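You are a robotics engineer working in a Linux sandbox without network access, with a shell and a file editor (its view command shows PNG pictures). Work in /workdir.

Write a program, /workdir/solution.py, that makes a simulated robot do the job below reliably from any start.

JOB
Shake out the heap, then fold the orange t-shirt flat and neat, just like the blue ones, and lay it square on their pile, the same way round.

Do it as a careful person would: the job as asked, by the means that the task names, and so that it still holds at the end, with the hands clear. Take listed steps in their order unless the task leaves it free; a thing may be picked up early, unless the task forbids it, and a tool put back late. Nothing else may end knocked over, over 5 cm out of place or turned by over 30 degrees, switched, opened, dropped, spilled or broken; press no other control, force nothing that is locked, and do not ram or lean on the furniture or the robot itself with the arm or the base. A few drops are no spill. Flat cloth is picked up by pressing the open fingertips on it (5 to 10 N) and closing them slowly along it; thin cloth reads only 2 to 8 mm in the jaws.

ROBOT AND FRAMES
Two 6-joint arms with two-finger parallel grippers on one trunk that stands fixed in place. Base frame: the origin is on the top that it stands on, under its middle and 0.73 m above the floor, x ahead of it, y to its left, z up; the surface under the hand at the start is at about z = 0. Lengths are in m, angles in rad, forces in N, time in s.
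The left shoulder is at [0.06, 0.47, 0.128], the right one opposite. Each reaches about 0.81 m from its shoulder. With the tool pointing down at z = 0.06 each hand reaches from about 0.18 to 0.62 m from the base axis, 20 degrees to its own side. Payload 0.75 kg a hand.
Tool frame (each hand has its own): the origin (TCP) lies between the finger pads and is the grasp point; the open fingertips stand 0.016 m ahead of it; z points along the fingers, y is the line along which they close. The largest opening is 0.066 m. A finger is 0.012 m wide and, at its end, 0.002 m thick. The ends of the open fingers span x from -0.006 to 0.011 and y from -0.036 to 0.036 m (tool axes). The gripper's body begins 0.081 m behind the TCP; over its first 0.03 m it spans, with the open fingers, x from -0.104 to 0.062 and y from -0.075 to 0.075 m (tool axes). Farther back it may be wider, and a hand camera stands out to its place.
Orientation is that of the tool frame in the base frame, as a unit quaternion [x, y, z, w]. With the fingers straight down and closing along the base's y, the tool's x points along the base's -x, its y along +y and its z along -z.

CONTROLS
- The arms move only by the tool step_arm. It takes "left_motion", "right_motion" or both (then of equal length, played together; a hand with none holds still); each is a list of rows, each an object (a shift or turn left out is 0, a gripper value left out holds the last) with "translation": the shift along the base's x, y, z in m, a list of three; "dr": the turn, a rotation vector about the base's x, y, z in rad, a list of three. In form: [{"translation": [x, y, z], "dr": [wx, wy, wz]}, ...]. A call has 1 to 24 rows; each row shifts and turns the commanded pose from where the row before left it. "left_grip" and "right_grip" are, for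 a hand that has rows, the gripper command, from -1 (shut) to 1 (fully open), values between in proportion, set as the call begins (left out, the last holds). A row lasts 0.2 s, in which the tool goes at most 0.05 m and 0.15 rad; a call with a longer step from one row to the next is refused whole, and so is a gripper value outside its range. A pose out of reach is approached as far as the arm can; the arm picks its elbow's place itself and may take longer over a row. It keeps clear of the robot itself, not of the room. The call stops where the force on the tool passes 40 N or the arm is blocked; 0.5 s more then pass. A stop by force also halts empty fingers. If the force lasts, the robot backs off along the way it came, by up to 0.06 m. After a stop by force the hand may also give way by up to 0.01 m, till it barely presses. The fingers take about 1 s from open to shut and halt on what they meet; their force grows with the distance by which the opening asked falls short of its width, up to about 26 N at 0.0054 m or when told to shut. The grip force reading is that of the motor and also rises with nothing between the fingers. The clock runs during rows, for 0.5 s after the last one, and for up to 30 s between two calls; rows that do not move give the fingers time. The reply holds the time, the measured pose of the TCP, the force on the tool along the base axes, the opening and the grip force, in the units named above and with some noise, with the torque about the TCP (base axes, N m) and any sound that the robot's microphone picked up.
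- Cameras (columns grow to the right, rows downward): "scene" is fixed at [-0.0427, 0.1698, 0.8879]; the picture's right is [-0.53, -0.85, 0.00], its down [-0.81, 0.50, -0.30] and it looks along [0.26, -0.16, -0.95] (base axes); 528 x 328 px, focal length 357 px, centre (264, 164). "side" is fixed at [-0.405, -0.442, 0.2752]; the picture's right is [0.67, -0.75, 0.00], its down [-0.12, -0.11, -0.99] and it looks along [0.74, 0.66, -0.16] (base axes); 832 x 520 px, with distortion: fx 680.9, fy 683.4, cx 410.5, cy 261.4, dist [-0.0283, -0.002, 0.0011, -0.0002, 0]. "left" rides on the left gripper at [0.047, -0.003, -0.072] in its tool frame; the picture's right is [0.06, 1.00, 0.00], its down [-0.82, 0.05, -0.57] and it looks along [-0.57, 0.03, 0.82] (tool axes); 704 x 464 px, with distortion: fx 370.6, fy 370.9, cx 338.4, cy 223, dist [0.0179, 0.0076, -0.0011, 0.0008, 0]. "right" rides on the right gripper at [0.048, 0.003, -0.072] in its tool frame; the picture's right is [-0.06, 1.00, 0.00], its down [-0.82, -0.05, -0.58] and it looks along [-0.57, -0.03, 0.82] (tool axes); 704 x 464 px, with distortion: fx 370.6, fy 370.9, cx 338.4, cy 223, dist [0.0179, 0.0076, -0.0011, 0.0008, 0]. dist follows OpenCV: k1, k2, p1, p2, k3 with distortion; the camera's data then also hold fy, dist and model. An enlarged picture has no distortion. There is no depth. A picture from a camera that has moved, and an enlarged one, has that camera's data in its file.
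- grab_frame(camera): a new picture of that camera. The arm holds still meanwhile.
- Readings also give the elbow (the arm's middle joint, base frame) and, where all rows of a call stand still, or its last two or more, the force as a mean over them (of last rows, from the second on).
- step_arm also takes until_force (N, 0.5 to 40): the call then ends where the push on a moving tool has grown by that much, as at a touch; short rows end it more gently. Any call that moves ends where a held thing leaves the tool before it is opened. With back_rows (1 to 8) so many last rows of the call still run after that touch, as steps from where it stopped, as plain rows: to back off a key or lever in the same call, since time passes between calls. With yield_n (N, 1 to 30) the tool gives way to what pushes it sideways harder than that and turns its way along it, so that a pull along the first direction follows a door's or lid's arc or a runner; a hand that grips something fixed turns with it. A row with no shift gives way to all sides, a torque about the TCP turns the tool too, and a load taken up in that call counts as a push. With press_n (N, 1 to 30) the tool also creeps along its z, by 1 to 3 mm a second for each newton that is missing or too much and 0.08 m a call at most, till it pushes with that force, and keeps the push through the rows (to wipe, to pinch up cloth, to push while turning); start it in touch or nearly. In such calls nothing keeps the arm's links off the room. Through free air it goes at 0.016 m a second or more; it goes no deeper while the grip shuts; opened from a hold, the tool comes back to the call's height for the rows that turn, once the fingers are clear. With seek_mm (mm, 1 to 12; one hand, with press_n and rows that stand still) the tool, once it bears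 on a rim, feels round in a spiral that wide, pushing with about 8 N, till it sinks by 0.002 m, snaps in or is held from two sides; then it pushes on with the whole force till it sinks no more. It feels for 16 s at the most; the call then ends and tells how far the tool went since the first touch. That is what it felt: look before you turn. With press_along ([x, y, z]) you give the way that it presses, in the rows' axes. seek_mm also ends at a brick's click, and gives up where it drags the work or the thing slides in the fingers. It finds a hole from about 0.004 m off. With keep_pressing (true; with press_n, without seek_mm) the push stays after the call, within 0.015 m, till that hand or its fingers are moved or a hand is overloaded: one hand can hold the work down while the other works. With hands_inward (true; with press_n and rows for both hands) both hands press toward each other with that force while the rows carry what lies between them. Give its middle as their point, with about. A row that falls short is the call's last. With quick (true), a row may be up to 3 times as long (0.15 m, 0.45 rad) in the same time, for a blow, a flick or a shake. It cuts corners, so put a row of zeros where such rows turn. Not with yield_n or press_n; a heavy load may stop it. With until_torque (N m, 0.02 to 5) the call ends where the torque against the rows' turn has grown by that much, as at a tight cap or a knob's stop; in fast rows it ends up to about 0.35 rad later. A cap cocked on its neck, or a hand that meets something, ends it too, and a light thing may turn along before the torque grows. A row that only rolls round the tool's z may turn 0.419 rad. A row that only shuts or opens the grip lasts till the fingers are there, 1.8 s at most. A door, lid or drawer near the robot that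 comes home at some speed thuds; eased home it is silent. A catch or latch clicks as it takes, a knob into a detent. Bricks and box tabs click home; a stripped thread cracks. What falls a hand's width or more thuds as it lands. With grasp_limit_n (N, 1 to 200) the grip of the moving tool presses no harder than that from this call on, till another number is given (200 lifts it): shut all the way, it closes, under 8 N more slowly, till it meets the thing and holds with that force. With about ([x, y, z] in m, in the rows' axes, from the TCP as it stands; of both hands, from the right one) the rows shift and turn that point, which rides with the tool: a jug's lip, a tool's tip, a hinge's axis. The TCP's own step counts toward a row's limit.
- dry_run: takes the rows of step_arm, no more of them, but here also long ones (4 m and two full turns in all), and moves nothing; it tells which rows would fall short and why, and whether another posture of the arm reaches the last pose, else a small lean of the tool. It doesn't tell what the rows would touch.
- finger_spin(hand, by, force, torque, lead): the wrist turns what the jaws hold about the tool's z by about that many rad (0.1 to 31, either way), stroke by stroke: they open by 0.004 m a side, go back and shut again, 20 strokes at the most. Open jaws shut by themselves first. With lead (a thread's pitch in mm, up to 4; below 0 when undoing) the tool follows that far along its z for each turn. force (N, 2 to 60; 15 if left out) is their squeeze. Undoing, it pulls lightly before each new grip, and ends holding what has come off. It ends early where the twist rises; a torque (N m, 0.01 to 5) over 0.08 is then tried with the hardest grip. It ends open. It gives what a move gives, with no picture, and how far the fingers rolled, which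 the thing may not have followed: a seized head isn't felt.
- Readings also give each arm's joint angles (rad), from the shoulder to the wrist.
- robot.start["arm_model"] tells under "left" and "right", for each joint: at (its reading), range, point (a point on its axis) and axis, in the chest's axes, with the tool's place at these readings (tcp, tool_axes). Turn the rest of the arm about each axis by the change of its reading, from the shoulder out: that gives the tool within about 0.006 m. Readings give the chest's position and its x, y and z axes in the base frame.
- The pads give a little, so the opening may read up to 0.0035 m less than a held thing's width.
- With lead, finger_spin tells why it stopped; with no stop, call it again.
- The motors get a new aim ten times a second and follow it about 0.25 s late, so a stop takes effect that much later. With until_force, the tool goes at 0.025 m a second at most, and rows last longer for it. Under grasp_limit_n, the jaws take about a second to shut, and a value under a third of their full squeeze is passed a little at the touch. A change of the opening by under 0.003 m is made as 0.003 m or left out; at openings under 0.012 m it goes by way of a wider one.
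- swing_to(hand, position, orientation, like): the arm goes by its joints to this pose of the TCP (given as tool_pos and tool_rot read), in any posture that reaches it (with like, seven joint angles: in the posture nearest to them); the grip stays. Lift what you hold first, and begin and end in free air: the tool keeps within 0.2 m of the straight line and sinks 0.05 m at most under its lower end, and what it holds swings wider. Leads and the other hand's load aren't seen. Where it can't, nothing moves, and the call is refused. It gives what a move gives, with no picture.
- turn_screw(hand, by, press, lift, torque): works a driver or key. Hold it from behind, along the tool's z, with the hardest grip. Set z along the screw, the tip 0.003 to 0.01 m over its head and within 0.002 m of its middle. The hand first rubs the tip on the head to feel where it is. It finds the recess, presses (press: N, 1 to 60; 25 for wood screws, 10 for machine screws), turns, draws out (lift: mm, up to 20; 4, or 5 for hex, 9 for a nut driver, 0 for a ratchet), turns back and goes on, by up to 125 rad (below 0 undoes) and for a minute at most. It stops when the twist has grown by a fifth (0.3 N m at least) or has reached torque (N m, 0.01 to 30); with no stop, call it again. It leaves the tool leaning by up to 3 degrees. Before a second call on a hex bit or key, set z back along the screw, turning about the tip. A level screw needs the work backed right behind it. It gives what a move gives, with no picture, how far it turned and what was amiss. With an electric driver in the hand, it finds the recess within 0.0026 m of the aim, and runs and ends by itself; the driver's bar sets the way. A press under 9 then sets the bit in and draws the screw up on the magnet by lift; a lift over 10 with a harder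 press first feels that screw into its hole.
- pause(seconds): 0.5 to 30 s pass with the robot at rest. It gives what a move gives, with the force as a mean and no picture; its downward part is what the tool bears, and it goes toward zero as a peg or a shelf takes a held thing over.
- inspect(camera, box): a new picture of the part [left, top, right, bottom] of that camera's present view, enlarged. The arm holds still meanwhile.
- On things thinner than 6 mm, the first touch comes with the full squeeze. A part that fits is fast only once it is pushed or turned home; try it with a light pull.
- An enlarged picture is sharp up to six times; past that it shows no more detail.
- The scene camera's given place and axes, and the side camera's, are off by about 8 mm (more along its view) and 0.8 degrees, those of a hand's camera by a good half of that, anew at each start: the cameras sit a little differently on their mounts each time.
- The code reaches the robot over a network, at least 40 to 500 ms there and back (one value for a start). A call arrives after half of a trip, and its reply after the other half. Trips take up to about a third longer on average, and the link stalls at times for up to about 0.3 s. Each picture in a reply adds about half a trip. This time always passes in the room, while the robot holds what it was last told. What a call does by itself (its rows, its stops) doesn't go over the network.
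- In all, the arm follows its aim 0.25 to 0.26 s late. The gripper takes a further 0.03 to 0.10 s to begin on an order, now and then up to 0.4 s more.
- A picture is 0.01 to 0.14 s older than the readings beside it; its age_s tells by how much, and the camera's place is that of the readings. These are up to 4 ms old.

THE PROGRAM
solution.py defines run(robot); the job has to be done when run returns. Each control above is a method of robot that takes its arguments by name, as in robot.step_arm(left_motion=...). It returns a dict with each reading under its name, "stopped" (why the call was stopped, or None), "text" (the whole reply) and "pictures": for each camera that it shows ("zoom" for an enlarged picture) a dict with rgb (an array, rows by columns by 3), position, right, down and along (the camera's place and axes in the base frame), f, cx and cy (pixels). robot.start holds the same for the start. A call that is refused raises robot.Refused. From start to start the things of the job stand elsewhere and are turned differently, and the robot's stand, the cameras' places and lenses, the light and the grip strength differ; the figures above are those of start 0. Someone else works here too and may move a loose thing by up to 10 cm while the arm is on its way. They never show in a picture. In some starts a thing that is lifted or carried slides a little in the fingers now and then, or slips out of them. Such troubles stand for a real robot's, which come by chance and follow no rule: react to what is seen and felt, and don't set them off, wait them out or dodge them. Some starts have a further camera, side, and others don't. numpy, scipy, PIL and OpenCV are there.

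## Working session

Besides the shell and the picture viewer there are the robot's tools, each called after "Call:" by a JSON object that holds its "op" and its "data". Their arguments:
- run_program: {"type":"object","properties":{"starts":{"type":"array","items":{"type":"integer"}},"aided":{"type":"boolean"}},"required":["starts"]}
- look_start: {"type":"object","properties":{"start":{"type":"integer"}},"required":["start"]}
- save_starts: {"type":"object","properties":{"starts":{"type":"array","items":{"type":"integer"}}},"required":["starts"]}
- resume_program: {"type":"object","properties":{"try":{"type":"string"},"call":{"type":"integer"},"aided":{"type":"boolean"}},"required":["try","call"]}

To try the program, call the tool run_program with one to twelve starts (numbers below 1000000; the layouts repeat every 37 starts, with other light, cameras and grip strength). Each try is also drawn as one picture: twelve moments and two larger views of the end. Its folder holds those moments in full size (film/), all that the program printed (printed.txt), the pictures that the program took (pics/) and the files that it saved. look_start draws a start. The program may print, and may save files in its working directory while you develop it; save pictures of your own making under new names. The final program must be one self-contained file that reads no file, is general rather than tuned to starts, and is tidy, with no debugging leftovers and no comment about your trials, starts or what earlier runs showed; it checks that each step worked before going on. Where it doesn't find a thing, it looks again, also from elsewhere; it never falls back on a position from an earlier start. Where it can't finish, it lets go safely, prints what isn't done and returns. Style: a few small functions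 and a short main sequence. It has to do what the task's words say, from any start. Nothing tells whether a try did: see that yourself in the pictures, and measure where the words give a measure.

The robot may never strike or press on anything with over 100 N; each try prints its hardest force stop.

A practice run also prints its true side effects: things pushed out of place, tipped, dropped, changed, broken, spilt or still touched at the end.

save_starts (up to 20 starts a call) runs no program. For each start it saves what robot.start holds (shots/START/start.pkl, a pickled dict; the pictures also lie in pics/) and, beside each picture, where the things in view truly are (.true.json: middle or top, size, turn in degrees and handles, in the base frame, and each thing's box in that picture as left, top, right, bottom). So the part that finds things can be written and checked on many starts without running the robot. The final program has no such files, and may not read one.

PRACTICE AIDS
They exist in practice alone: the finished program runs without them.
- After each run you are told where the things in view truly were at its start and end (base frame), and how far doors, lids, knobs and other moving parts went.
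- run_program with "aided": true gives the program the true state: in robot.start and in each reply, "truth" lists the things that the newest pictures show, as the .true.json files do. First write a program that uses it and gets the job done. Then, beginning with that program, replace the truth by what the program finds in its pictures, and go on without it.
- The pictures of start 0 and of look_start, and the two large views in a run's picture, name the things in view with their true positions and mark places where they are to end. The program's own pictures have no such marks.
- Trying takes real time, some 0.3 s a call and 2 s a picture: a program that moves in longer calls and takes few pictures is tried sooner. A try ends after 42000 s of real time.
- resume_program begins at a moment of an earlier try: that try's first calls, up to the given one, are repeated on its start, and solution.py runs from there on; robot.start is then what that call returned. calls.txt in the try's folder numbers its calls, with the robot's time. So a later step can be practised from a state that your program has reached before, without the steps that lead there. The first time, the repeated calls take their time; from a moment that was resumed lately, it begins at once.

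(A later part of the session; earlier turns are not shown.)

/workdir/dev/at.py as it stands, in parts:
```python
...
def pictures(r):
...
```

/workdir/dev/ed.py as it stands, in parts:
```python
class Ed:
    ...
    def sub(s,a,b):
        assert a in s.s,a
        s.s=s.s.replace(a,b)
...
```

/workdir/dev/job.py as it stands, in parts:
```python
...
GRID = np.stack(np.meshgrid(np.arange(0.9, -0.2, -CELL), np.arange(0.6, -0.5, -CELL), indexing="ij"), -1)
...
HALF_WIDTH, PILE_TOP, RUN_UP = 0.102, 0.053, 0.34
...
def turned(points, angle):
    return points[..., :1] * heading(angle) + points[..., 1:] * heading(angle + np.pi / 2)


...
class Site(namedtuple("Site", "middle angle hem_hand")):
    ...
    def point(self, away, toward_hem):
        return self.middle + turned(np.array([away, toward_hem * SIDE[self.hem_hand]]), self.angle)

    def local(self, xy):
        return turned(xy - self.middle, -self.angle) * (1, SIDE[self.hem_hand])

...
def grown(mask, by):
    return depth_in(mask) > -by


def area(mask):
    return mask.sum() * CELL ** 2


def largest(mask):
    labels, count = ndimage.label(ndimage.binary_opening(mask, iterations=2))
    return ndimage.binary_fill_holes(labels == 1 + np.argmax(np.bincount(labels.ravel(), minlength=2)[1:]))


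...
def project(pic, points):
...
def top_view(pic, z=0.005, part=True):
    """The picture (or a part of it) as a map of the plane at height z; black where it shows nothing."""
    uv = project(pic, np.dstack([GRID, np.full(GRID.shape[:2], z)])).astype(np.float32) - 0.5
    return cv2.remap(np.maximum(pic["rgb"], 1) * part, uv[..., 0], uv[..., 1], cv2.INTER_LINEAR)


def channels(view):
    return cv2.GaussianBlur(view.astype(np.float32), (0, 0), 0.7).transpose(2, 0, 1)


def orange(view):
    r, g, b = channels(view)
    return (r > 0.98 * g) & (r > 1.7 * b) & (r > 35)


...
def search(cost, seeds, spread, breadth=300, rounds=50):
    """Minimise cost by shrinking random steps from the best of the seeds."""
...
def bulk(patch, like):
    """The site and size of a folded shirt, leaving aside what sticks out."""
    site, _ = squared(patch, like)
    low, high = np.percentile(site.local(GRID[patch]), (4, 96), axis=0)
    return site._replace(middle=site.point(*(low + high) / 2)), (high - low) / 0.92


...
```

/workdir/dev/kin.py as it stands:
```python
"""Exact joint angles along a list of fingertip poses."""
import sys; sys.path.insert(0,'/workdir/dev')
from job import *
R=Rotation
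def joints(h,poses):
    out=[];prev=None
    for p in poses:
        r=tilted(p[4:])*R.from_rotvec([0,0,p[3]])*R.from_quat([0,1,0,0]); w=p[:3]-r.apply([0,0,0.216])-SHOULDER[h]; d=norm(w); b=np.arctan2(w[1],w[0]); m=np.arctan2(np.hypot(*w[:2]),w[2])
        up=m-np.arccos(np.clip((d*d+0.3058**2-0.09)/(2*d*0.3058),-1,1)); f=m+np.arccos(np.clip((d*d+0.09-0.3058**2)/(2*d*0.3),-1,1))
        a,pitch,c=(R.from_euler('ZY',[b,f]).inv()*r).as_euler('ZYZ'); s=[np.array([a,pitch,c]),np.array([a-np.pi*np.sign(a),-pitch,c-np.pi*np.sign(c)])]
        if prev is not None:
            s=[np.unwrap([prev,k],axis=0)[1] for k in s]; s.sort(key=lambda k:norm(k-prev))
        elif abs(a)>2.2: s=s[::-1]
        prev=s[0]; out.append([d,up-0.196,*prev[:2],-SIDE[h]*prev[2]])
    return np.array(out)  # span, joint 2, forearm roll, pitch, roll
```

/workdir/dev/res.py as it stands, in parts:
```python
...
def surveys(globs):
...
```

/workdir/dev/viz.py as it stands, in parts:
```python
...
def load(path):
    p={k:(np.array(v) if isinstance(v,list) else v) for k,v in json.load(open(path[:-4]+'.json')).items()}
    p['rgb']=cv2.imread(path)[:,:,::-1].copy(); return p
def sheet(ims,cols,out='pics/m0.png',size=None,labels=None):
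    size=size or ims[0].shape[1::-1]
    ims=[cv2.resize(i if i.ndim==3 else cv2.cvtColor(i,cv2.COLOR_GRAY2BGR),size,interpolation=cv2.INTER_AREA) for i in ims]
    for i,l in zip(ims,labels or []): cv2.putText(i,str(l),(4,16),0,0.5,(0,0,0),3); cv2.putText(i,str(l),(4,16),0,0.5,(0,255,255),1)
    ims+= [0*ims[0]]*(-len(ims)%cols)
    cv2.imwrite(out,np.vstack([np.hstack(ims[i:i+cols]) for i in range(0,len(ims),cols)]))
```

View /workdir/pics/m0.png

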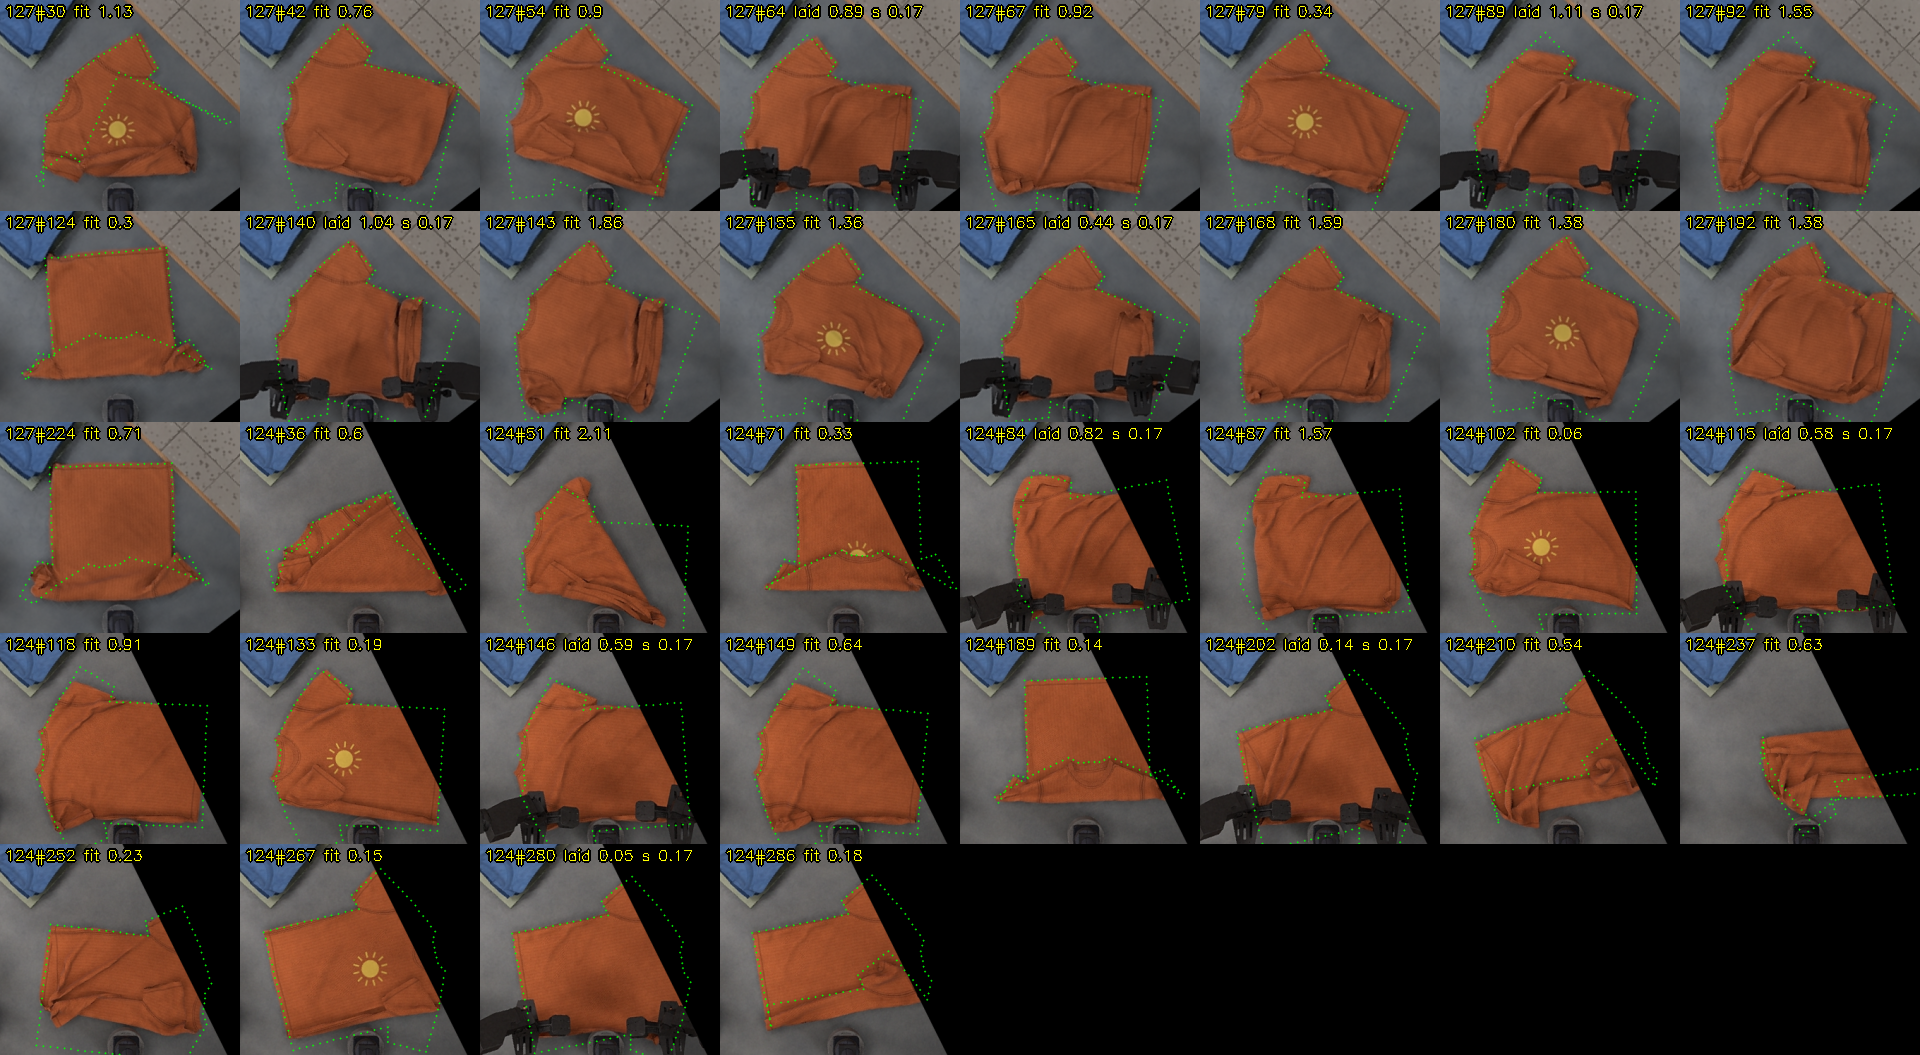

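```bash
cd /workdir; grep -E "^(tip|turn|SETB)" runs/045_start145/log.txt | sed -n 10,45p | tr '\n' ';' | cut -c1-1500; echo; awk '/^[0-9]+ /{n=$1} n>=116&&n<=139' runs/045_start121/log.txt | grep -vE "BLUE|TRUTH|grab" | cut -c1-330
```

```text
turn right [-0.084  0.005 -0.034];tip [ 0.38878392 -0.2370186 ];turn right [-0.083  0.002 -0.03 ];tip [ 0.38499566 -0.23932133];turn right [-0.083  0.004 -0.034];tip [ 0.38499566 -0.23932133];SETBACK the end of the shirt could not be picked up;turn right [-0.086  0.004 -0.033];turn right [-0.091  0.003 -0.03 ];turn right [-0.092  0.003 -0.03 ];turn right [-0.092  0.003 -0.029];tip [ 0.39485418 -0.23512071];turn right [-0.089  0.003 -0.029];tip [ 0.39097538 -0.23729297];turn right [-0.089  0.003 -0.03 ];tip [ 0.39097538 -0.23729297];SETBACK the end of the shirt could not be picked up;turn right [-0.087  0.003 -0.03 ];turn right [-0.09   0.002 -0.03 ];turn right [-0.094  0.002 -0.028];tip [ 0.39489327 -0.2351768 ];turn right [-0.097  0.003 -0.029];tip [ 0.39711758 -0.23548912];turn right [-0.1    0.002 -0.028];tip [ 0.40104676 -0.23339221];SETBACK the end of the shirt could not be picked up;turn right [-0.093  0.004 -0.029];turn right [-0.094  0.004 -0.029];turn right [-0.094  0.005 -0.031];tip [ 0.39674986 -0.23496848];turn right [-0.093  0.003 -0.03 ];tip [ 0.39489327 -0.2351768 ];turn right [-0.093  0.003 -0.03 ];tip [ 0.39483047 -0.23508645];SETBACK the end of the shirt could not be picked up;turn right [-0.095  0.004 -0.031];

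116 step_arm left=16 right=16 left_grip=0.36 right_grip=0.36 quick=True w=2411 t=245.5 L[0.2775, 0.133, 0.0818] F[2.4, -2.1, 3.4] q=2.5 n=0 g=0.0449 R[0.3232, -0.2051, 0.0887] F[2.5, -1.6, 4.4] q=-0.7 n=0 g=0.0455
117 step_arm left=1 right=1 w=2412 t=246.6 L[0.2569, 0.0992, 0.0584] F[-7.0, 7.0, 3.1] q=2.5 n=0 g=0.0449 R[0.3131, -0.1668, 0.0674] F[-7.7, -5.1, 2.3] q=-0.8 n=0 g=0.0455
118 step_arm left=7 right=7 press_n=6 w=2414 t=249.0 L[0.2601, 0.0935, 0.0291] F[-2.0, 1.1, 7.8] q=2.3 n=0 g=0.0433 R[0.3172, -0.1623, 0.0255] F[-4.9, -7.4, 17.1] q=-1.0 n=0 g=0.0441
119 step_arm left=13 right=13 press_n=3 w=2438 t=252.5 L[0.2699, 0.0553, 0.0298] F[-7.4, 10.9, 6.2] q=2.5 n=0 g=0.0447 R[0.3058, -0.1241, 0.0261] F[-5.5, -8.1, 6.2] q=-0.8 n=0 g=0.0453
finger left 43 [-0.    -0.007] [-0.008 -0.003]
finger right 39 [-0.007  0.006] [-0.015  0.004]
121 step_arm left=8 right=8 press_n=3 w=2513 t=256.4 L[0.2738, 0.0354, 0.0295] F[-7.0, 11.3, 5.4] q=2.5 n=0 g=0.0445 R[0.2925, -0.0986, 0.0266] F[-6.2, -5.4, 3.8] q=-0.8 n=0 g=0.0447
124 step_arm left=5 right=5 left_grip=-1.0 right_grip=-1.0 w=2600 t=260.7 L[0.2721, 0.0337, 0.0273] F[-6.4, 7.7, 1.9] q=2.5 n=25 g=0.0076 R[0.2917, -0.0989, 0.0253] F[-4.8, -6.7, 2.9] q=-0.7 n=20 g=0.008
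125 step_arm left=8 right=8 w=2660 t=263.2 L[0.2546, 0.0329, 0.0927] F[2.4, -5.0, 0.8] q=2.3 n=26 g=0.0076 R[0.2767, -0.1058, 0.0853] F[8.1, 6.8, -7.9] q=-0.9 n=20 g=0.008
126 step_arm left=1 right=1 w=2684 t=264.4 L[0.2526, 0.0421, 0.0868] F[7.5, -12.5, -4.7] q=2.3 n=25 g=0.0076 R[0.2767, -0.1133, 0.087] F[6.6, 12.0, -6.7] q=-0.9 n=20 g=0.0081
127 step_arm left=20 press_n=5 w=2788 t=269.3 L[0.2524, 0.0429, 0.0867] F[8.2, -13.6, -6.3] q=2.3 n=25 g=0.0076
span 0.13 0.164 -0.01
short 0.059
130 step_arm left=14 right=14 w=2907 t=274.4 L[0.2632, 0.0318, 0.273] F[-4.8, 4.8, -8.2] q=2.2 n=24 g=0.0074 R[0.2523, -0.1118, 0.2595] F[1.8, 1.8, -7.3] q=-2.1 n=20 g=0.0077
133 step_arm left=12 right=12 w=3008 t=279.2 L[0.659, 0.1506, 0.2577] F[-8.2, 0.7, 0.0] q=1.2 n=24 g=0.0072 R[0.5466, 0.0862, 0.247] F[-10.9, -15.7, -2.1] q=-0.2 n=19 g=0.0077
134 step_arm left=2 right=2 w=3037 t=280.6 L[0.6646, 0.1561, 0.253] F[-25.1, 4.8, -5.7] q=1.2 n=24 g=0.0072 R[0.5496, 0.0881, 0.254] F[-11.5, -18.4, -3.9] q=-0.2 n=19 g=0.0077
135 step_arm left=12 right=12 w=3115 t=283.9 L[0.5836, 0.2866, 0.1113] F[-17.5, -0.8, 13.0] q=-0.4 n=24 g=0.0072 R[0.4705, 0.1982, 0.0971] F[4.5, 3.2, 5.0] q=-1.5 n=19 g=0.0077
136 step_arm left=2 right=2 w=3150 t=285.2 L[0.5833, 0.2875, 0.1107] F[-27.3, -1.6, 26.1] q=-0.4 n=24 g=0.0072 R[0.4679, 0.2026, 0.0884] F[-12.2, -22.8, 2.0] q=-1.5 n=19 g=0.0077
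137 step_arm left=2 right=2 w=3184 t=286.5 L[0.584, 0.288, 0.1125] F[11.6, 1.0, 4.3] q=-0.3 n=24 g=0.0072 R[0.4687, 0.2027, 0.0888] F[9.2, 14.9, 0.7] q=-1.5 n=19 g=0.0077 !! stopped in row 2 (left hand): the force on the tool passed its limit at 40 N (the readings are from after the stop); the commanded pose is now the measured 
SETBACK stopped in row 2 (left hand): the force on the tool passed its limit at 40 N (the readings are from after the stop); the commanded pose is now the measured one
138 step_arm left=24 right=24 w=3227 t=288.5 L[0.5885, 0.2853, 0.2811] F[-4.0, 0.6, -6.9] q=-0.1 n=24 g=0.0072 R[0.4713, 0.2031, 0.2549] F[1.0, 1.2, 0.9] q=-1.4 n=19 g=0.0077 !! right hand out of reach, approached as far as the arm can: row 5 (row 5: the arm is stretched; short by 0.044 m and 0.07 rad)
139 step_arm left=15 right=15 left_grip=0.06 right_grip=0.06 quick=True w=3273 t=292.5 L[0.2966, 0.4331, 0.2323] F[9.6, 0.6, 6.8] q=-0.1 n=0 g=0.0352 R[0.3, -0.4058, 0.2266] F[8.6, 3.9, 2.6] q=0.0 n=0 g=0.0347
```

```bash
cd /workdir; cat > dev/fing.py <<'E'
"""fing.py GLOB: scene maps at the finger spotting, with the read fingertips"""
import sys,re,glob,json; sys.path.insert(0,'/workdir/dev')
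import viz
from at import pictures
from job import *
ims=[];L=[]
for r in sorted(glob.glob('/workdir/runs/'+sys.argv[1])):
    name=r.split('/')[-1]; P=pictures(name); st=0
    for l in open(r+'/log.txt'):
        if l.startswith('packet'): st=1; mid=np.array(re.search(r'\[(.*?)\]',l)[1].split(),float)
        if 'step_arm' in l: T=[np.array(json.loads(p)) for p in re.findall(r' [LR](\[.*?\]) F',l)]
        m=re.match(r'(\d+) grab_frame camera=scene',l)
        if m and st in(1,2):
            pic=viz.load(P[int(m[1])][0]); W=400
            a,b=np.meshgrid(np.linspace(-.17,.17,W),np.linspace(-.17,.17,W)); xy=mid+np.dstack([-b,-a])
            uv=project(pic,np.dstack([xy,np.full(a.shape,0.04)])).astype('f4')-0.5
            o=cv2.remap(pic['rgb'][:,:,::-1].copy(),uv[...,0],uv[...,1],cv2.INTER_CUBIC)
            for t in T: cv2.circle(o,tuple(int(W/2-W/.34*v) for v in (t[:2]-mid)[::-1]),3,(0,255,0),-1)
            ims.append(o[:260]); L.append(name[4:]+'#'+m[1]); st+=1
viz.sheet(ims,4,'/workdir/pics/m0.png',labels=L)
E
python3 dev/fing.py '045*'
```

```text
(no output)
```

View /workdir/pics/m0.png

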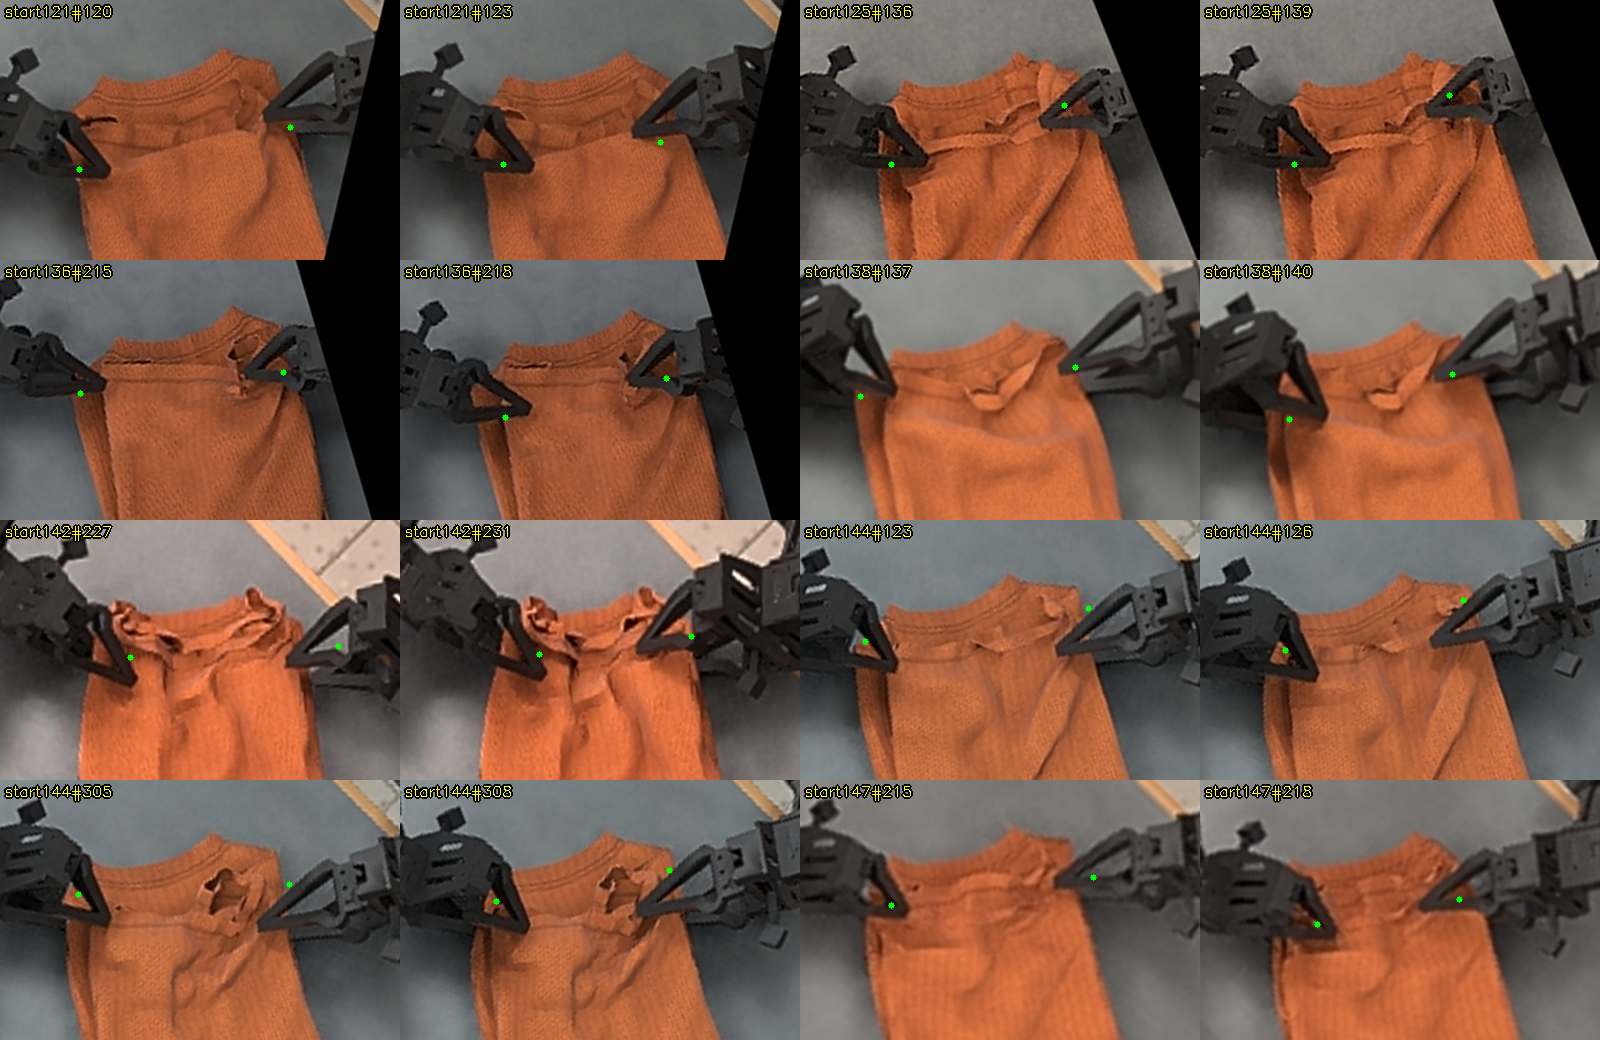

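```bash
cd /workdir; ls runs/045_start121/film 2>/dev/null; sed -n 134,138p runs/045_start121/calls.txt | cut -c1-300; cat dev/landcheck.py | head -40; timeout 100 python3 dev/landcheck.py 10 | tail -20; python3 - <<'E'
import sys; sys.path.insert(0,'dev')
from viz import *
fs=[sorted(glob.glob('keep/045_start121/*_scene.png'))[1]]
from at import pictures
P=pictures('045_start121'); 
fs+=[P[k][0] for k in P if 90<k<101 and P[k][2]=='left'][:2]
sheet([cv2.imread(f) for f in fs],3,'pics/m0.png',size=(640,420))
E
```

```text
00_0s.png
01_32s.png
02_79s.png
03_147s.png
04_211s.png
05_270s.png
06_330s.png
07_390s.png
08_435s.png
09_512s.png
10_580s.png
11_644s.png
134 280.6 s step_arm
135 283.9 s step_arm
136 285.2 s step_arm
137 286.5 s step_arm
138 288.5 s step_arm
"""Joint margins along the scoop and landing, for the true piles."""
import sys,json; sys.path.insert(0,'/workdir/dev')
from fake import *
from kin import joints
P=json.load(open('/workdir/dev/piles.json')); np.set_printoptions(precision=2)
sb=job.steps_between; go=job.Arms.go
for n in sys.argv[1:]:
    f=Fake(int(n)); arms=Arms(f); arms.go({h:[arms.parked(h)] for h in HANDS}); table=Table(arms); arms.offset={h:np.array([0.012,-0.008]) for h in HANDS}
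    x,y,a=P[n]; pile=Site(np.array([x,y]),a,'right'); site=Site(np.array([0.22,-0.05]),0.,'left'); slid(arms,0,0,site); T={h:[] for h in HANDS}
    def go2(s,paths,*a,**k):
        for h,p in paths.items():
            for u,v in zip([s.aim[h]]+list(p[:-1]),p): T[h]+=list(np.linspace(u,v,6)[1:])
        go(s,paths,*a,**k)
    job.Arms.go=go2; log=[]; job.note=lambda *a:log.append(a); lay_on_pile(arms,table,site,pile); job.Arms.go=go
    print(n,[l[1] for l in log if l[0]=='packet'],end=' ')
    for h in HANDS: J=joints(h,T[h]); print(h[0],'span %.3f j2 %.2f fr %.1f pitch %.1f..%.1f roll %.2f |'%(J[:,0].max(),J[:,1].max(),abs(J[:,2]).max(),J[:,3].min(),J[:,3].max(),abs(J[:,4]).max()),end=' ')
    print()
10 [array([ 0.23, -0.03])] l span 0.581 j2 1.09 fr 1.7 pitch 0.8..1.8 roll 2.63 | r span 0.597 j2 1.17 fr 1.8 pitch 0.2..1.5 roll 2.16 | 
```

View /workdir/pics/m0.png

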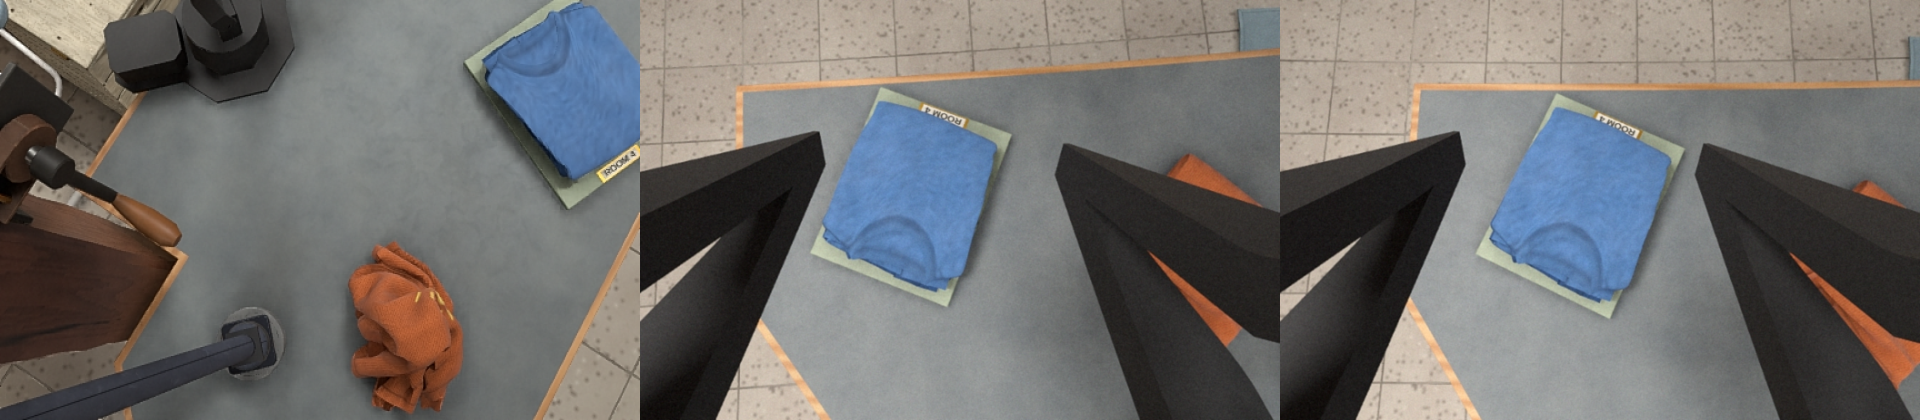

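```bash
cd /workdir; cat > dev/wr.py <<'E'
"""wr.py GLOB: wrinkle measure on the surveys"""
import sys; sys.path.insert(0,'/workdir/dev')
from res import *
ims=[];L=[];W=250
def wrinkles(view, cloth, site):
    r,g,b=channels(view)
    plain=grown(cloth,-0.014)&~grown(g>0.66*r,0.004)&(norm(GRID-site.point(0,-0.11),axis=2)>0.075)
    def blur(s): return ndimage.gaussian_filter(np.log(r+1)*plain,s)/ndimage.gaussian_filter(plain+1e-6,s)
    d=(blur(1.2)-blur(6))*plain
    return d,np.sqrt(np.mean(d[plain]**2))
for name,pic,seen,l in surveys(sys.argv[1]):
    view=top_view(pic,PILE_TOP+0.015); cloth=grown(grown(largest(orange(view)),0.06),-0.06); site,size=bulk(cloth,seen)
    d,w=wrinkles(view,cloth,site)
    r,g,b=channels(view); pr=(g > 0.72 * r) & (g > 1.2 * np.median(g[cloth])) & (r > 0.85 * np.median(r[cloth])) & grown(cloth, -0.01)
    c=site.local(GRID[pr].mean(0))
    a,b=np.meshgrid(np.linspace(-.15,.15,W),np.linspace(-.15,.15,W)); xy=seen.middle+turned(np.dstack([a,-b]),seen.angle)
    uv=project(pic,np.dstack([xy,np.full(a.shape,PILE_TOP+0.015)])).astype('f4')-0.5
    o=cv2.remap(pic['rgb'][:,:,::-1].copy(),uv[...,0],uv[...,1],cv2.INTER_CUBIC)
    cv2.putText(o,'%.1f  c %.1f %.1f'%(100*w,*(100*c)),(5,W-5),0,0.6,(0,255,0),2)
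    ims.append(o); L.append(name)
viz.sheet(ims,8,'/workdir/pics/m0.png',labels=L)
E
timeout 300 python3 dev/wr.py '043*,044*,045*'
```

```text
numpy/_core/fromnumeric.py:3860: RuntimeWarning: Mean of empty slice.
  return _methods._mean(a, axis=axis, dtype=dtype,
numpy/_core/_methods.py:144: RuntimeWarning: invalid value encountered in scalar divide
  ret = ret.dtype.type(ret / rcount)
```

View /workdir/pics/m0.png

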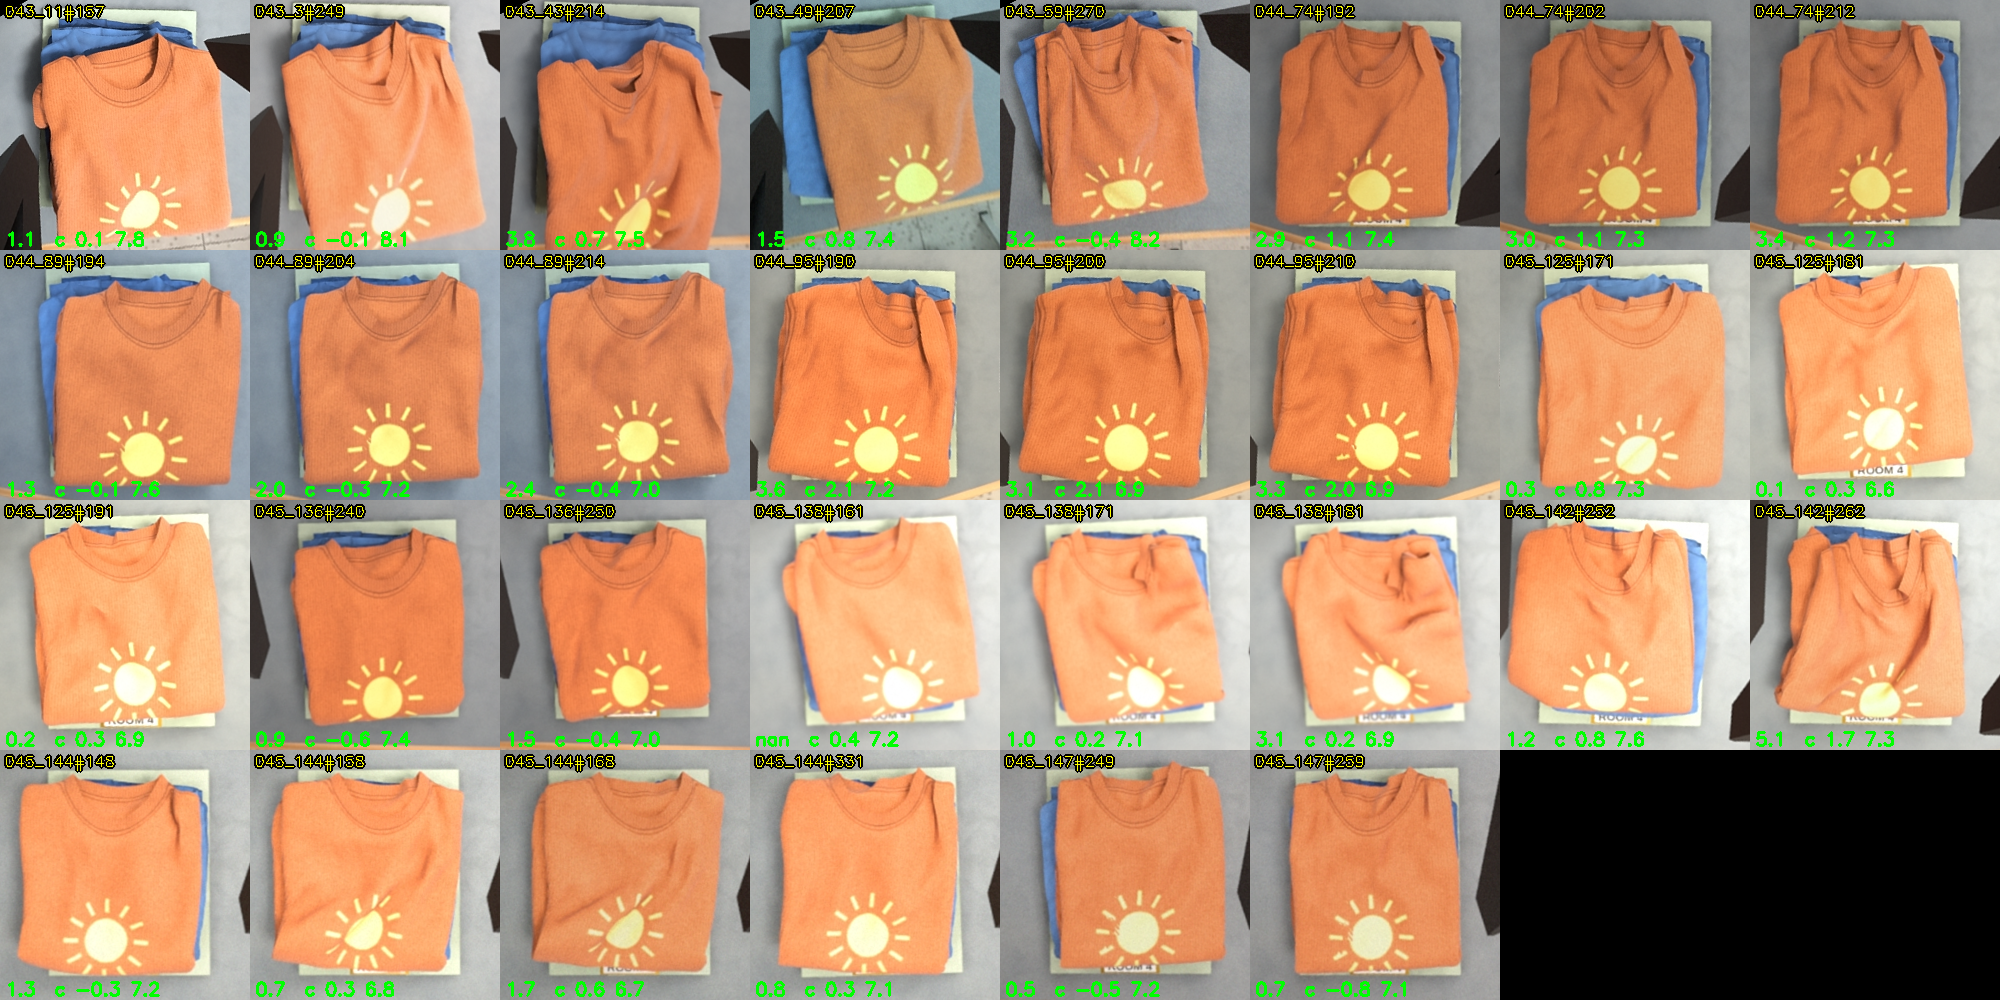

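```bash
cd /workdir; cat > dev/wr.py <<'E'
"""wr.py GLOB: wrinkle measure on the surveys"""
import sys; sys.path.insert(0,'/workdir/dev')
from res import *
for name,pic,seen,l in surveys(sys.argv[1]):
    view=top_view(pic,PILE_TOP+0.015); cloth=grown(grown(largest(orange(view)),0.06),-0.06); site,size=bulk(cloth,seen)
    r,g,b=channels(view); pr=(g > 0.72 * r) & (g > 1.2 * np.median(g[cloth])) & (r > 0.85 * np.median(r[cloth])) & grown(cloth, -0.01)
    c=site.local(GRID[pr].mean(0))
    plain=grown(cloth,-0.016)&~grown(pr,0.008)&(norm(GRID-site.point(0,-0.11),axis=2)>0.08)
    def blur(s): return ndimage.gaussian_filter(np.log(g+1)*plain,s)/ndimage.gaussian_filter(plain+1e-6,s)
    d=(blur(1.2)-blur(6))[plain]
    print(name,'rms %.1f dark %.1f'%(100*d.std(),100*np.sqrt(np.mean(np.minimum(d,0)**2))),'print',(100*c).round(1),round(area(pr)*1e4),'rgb',[int(np.median(x[plain])) for x in (r,g,b)],'r/b 2%% %.2f'%np.percentile((r/b.clip(1))[plain],2))
E
timeout 300 python3 dev/wr.py '043*,044*,045*'
```

```text
043_11#157 rms 2.1 dark 1.6 print [0.1 7.8] 26 rgb [253, 164, 110] r/b 2% 2.01
043_3#249 rms 2.8 dark 2.1 print [-0.1  8.1] 29 rgb [249, 164, 112] r/b 2% 1.89
043_43#214 rms 5.9 dark 4.9 print [0.7 7.5] 21 rgb [227, 128, 78] r/b 2% 2.27
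043_49#207 rms 2.4 dark 2.0 print [0.8 7.4] 29 rgb [205, 136, 86] r/b 2% 1.85
043_59#270 rms 4.1 dark 3.2 print [-0.4  8.2] 23 rgb [226, 132, 82] r/b 2% 2.21
044_74#192 rms 3.5 dark 2.9 print [1.1 7.4] 26 rgb [209, 114, 67] r/b 2% 2.92
044_74#202 rms 3.8 dark 3.2 print [1.1 7.3] 26 rgb [202, 110, 64] r/b 2% 2.96
044_74#212 rms 4.4 dark 3.7 print [1.2 7.3] 25 rgb [211, 115, 67] r/b 2% 2.91
044_89#194 rms 1.7 dark 1.3 print [-0.1  7.6] 33 rgb [233, 140, 89] r/b 2% 2.53
044_89#204 rms 2.3 dark 1.7 print [-0.3  7.2] 33 rgb [228, 135, 86] r/b 2% 2.54
044_89#214 rms 3.1 dark 2.5 print [-0.4  7. ] 32 rgb [225, 134, 85] r/b 2% 2.54
044_95#190 rms 5.2 dark 4.4 print [2.1 7.2] 36 rgb [252, 140, 78] r/b 2% 2.81
044_95#200 rms 4.6 dark 3.8 print [2.1 6.9] 35 rgb [237, 131, 72] r/b 2% 2.93
044_95#210 rms 4.8 dark 3.9 print [2.  6.9] 35 rgb [241, 134, 74] r/b 2% 2.91
045_125#171 rms 2.1 dark 1.6 print [0.8 7.3] 27 rgb [248, 164, 107] r/b 2% 1.99
045_125#181 rms 2.8 dark 2.2 print [0.3 6.6] 31 rgb [254, 177, 115] r/b 2% 1.90
045_125#191 rms 2.3 dark 1.8 print [0.3 6.9] 31 rgb [254, 179, 116] r/b 2% 1.89
045_136#240 rms 1.2 dark 0.9 print [-0.6  7.4] 22 rgb [239, 133, 78] r/b 2% 2.96
045_136#250 rms 2.1 dark 1.7 print [-0.4  7. ] 24 rgb [244, 135, 79] r/b 2% 2.96
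045_138#161 rms 1.9 dark 1.6 print [0.4 7.2] 15 rgb [254, 192, 135] r/b 2% 1.75
045_138#171 rms 3.4 dark 2.7 print [0.2 7.1] 18 rgb [254, 183, 126] r/b 2% 1.77
045_138#181 rms 5.2 dark 4.4 print [0.2 6.9] 17 rgb [254, 179, 123] r/b 2% 1.82
045_142#252 rms 2.9 dark 2.4 print [0.8 7.6] 16 rgb [254, 177, 118] r/b 2% 1.75
045_142#262 rms 9.0 dark 7.3 print [1.7 7.3] 18 rgb [251, 165, 111] r/b 2% 1.77
045_144#148 rms 3.0 dark 2.4 print [-0.3  7.2] 34 rgb [254, 162, 103] r/b 2% 2.22
045_144#158 rms 3.1 dark 2.4 print [0.3 6.8] 26 rgb [254, 165, 106] r/b 2% 2.18
045_144#168 rms 3.3 dark 2.8 print [0.6 6.7] 26 rgb [232, 144, 92] r/b 2% 2.29
045_144#331 rms 2.6 dark 2.0 print [0.3 7.1] 34 rgb [254, 164, 105] r/b 2% 2.22
045_147#249 rms 1.7 dark 1.2 print [-0.5  7.2] 34 rgb [231, 140, 89] r/b 2% 2.44
045_147#259 rms 1.9 dark 1.5 print [-0.8  7.1] 35 rgb [234, 141, 89] r/b 2% 2.44
```

```bash
cd /workdir; cat dev/ed.py; PYTHONPATH=dev python3 - <<'E'
from ed import Ed
with Ed() as e:
    e.sub('''    labels, count = ndimage.label(ndimage.binary_opening(mask, iterations=2))
    return ndimage.binary_fill_holes(labels == 1 + np.argmax(np.bincount(labels.ravel(), minlength=2)[1:]))
''','''    """The mask's largest patch, without holes and without narrow strips such as the table's wooden edge."""
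    labels, _ = ndimage.label(ndimage.binary_opening(mask, iterations=2) & grown(grown(mask, -0.011), 0.018))
    return ndimage.binary_fill_holes(labels == 1 + np.argmax(np.bincount(labels.ravel(), minlength=2)[1:]))
''')
    e.sub("return (r > 0.98 * g) & (r > 1.7 * b) & (r > 35)","return (r > 0.98 * g) & (r > np.where(r > 245, 1.5, 1.7) * b) & (r > 35)")
E
cat > dev/lgt.py <<'E'
import sys; sys.path.insert(0,'/workdir/dev')
import viz,glob
from at import pictures
from job import *
ims=[];L=[]
fs=[pictures('045_start124')[310][0],pictures('045_start124')[234][0]]+sorted(glob.glob('keep/045_start145/*_right.png'))[-12:-9]+sorted(glob.glob('keep/045_start145/*_scene.png'))[-1:]
for r in ('113','136','142','128','127','147'):
    P=pictures('045_start'+r); ks=[k for k in P if P[k][2]=='scene']; fs+=[P[ks[4]][0]]
for f in fs:
    v=top_view(viz.load(f)); m=orange(v); c=largest(m); o=v[:,:,::-1].copy(); o[m&~c]=(255,0,255); o[c&~ndimage.binary_erosion(c)]=(0,255,0)
    ims.append(o[170:470,130:520]); L.append(f[9:])
viz.sheet(ims,4,'/workdir/pics/m0.png',labels=L)
E
python3 dev/lgt.py
```

```text
class Ed:
    def __init__(s,p='/workdir/dev/job.py'): s.p=p; s.s=open(p).read()
    def sub(s,a,b):
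        assert a in s.s,a
        s.s=s.s.replace(a,b)
    def between(s,a,b,new):
        i=s.s.index(a); j=s.s.index(b,i+1) if b else len(s.s); s.s=s.s[:i]+new+s.s[j:]
    def __enter__(s): return s
    def __exit__(s,t,*a):
        if t is None: open(s.p,'w').write(s.s)
```

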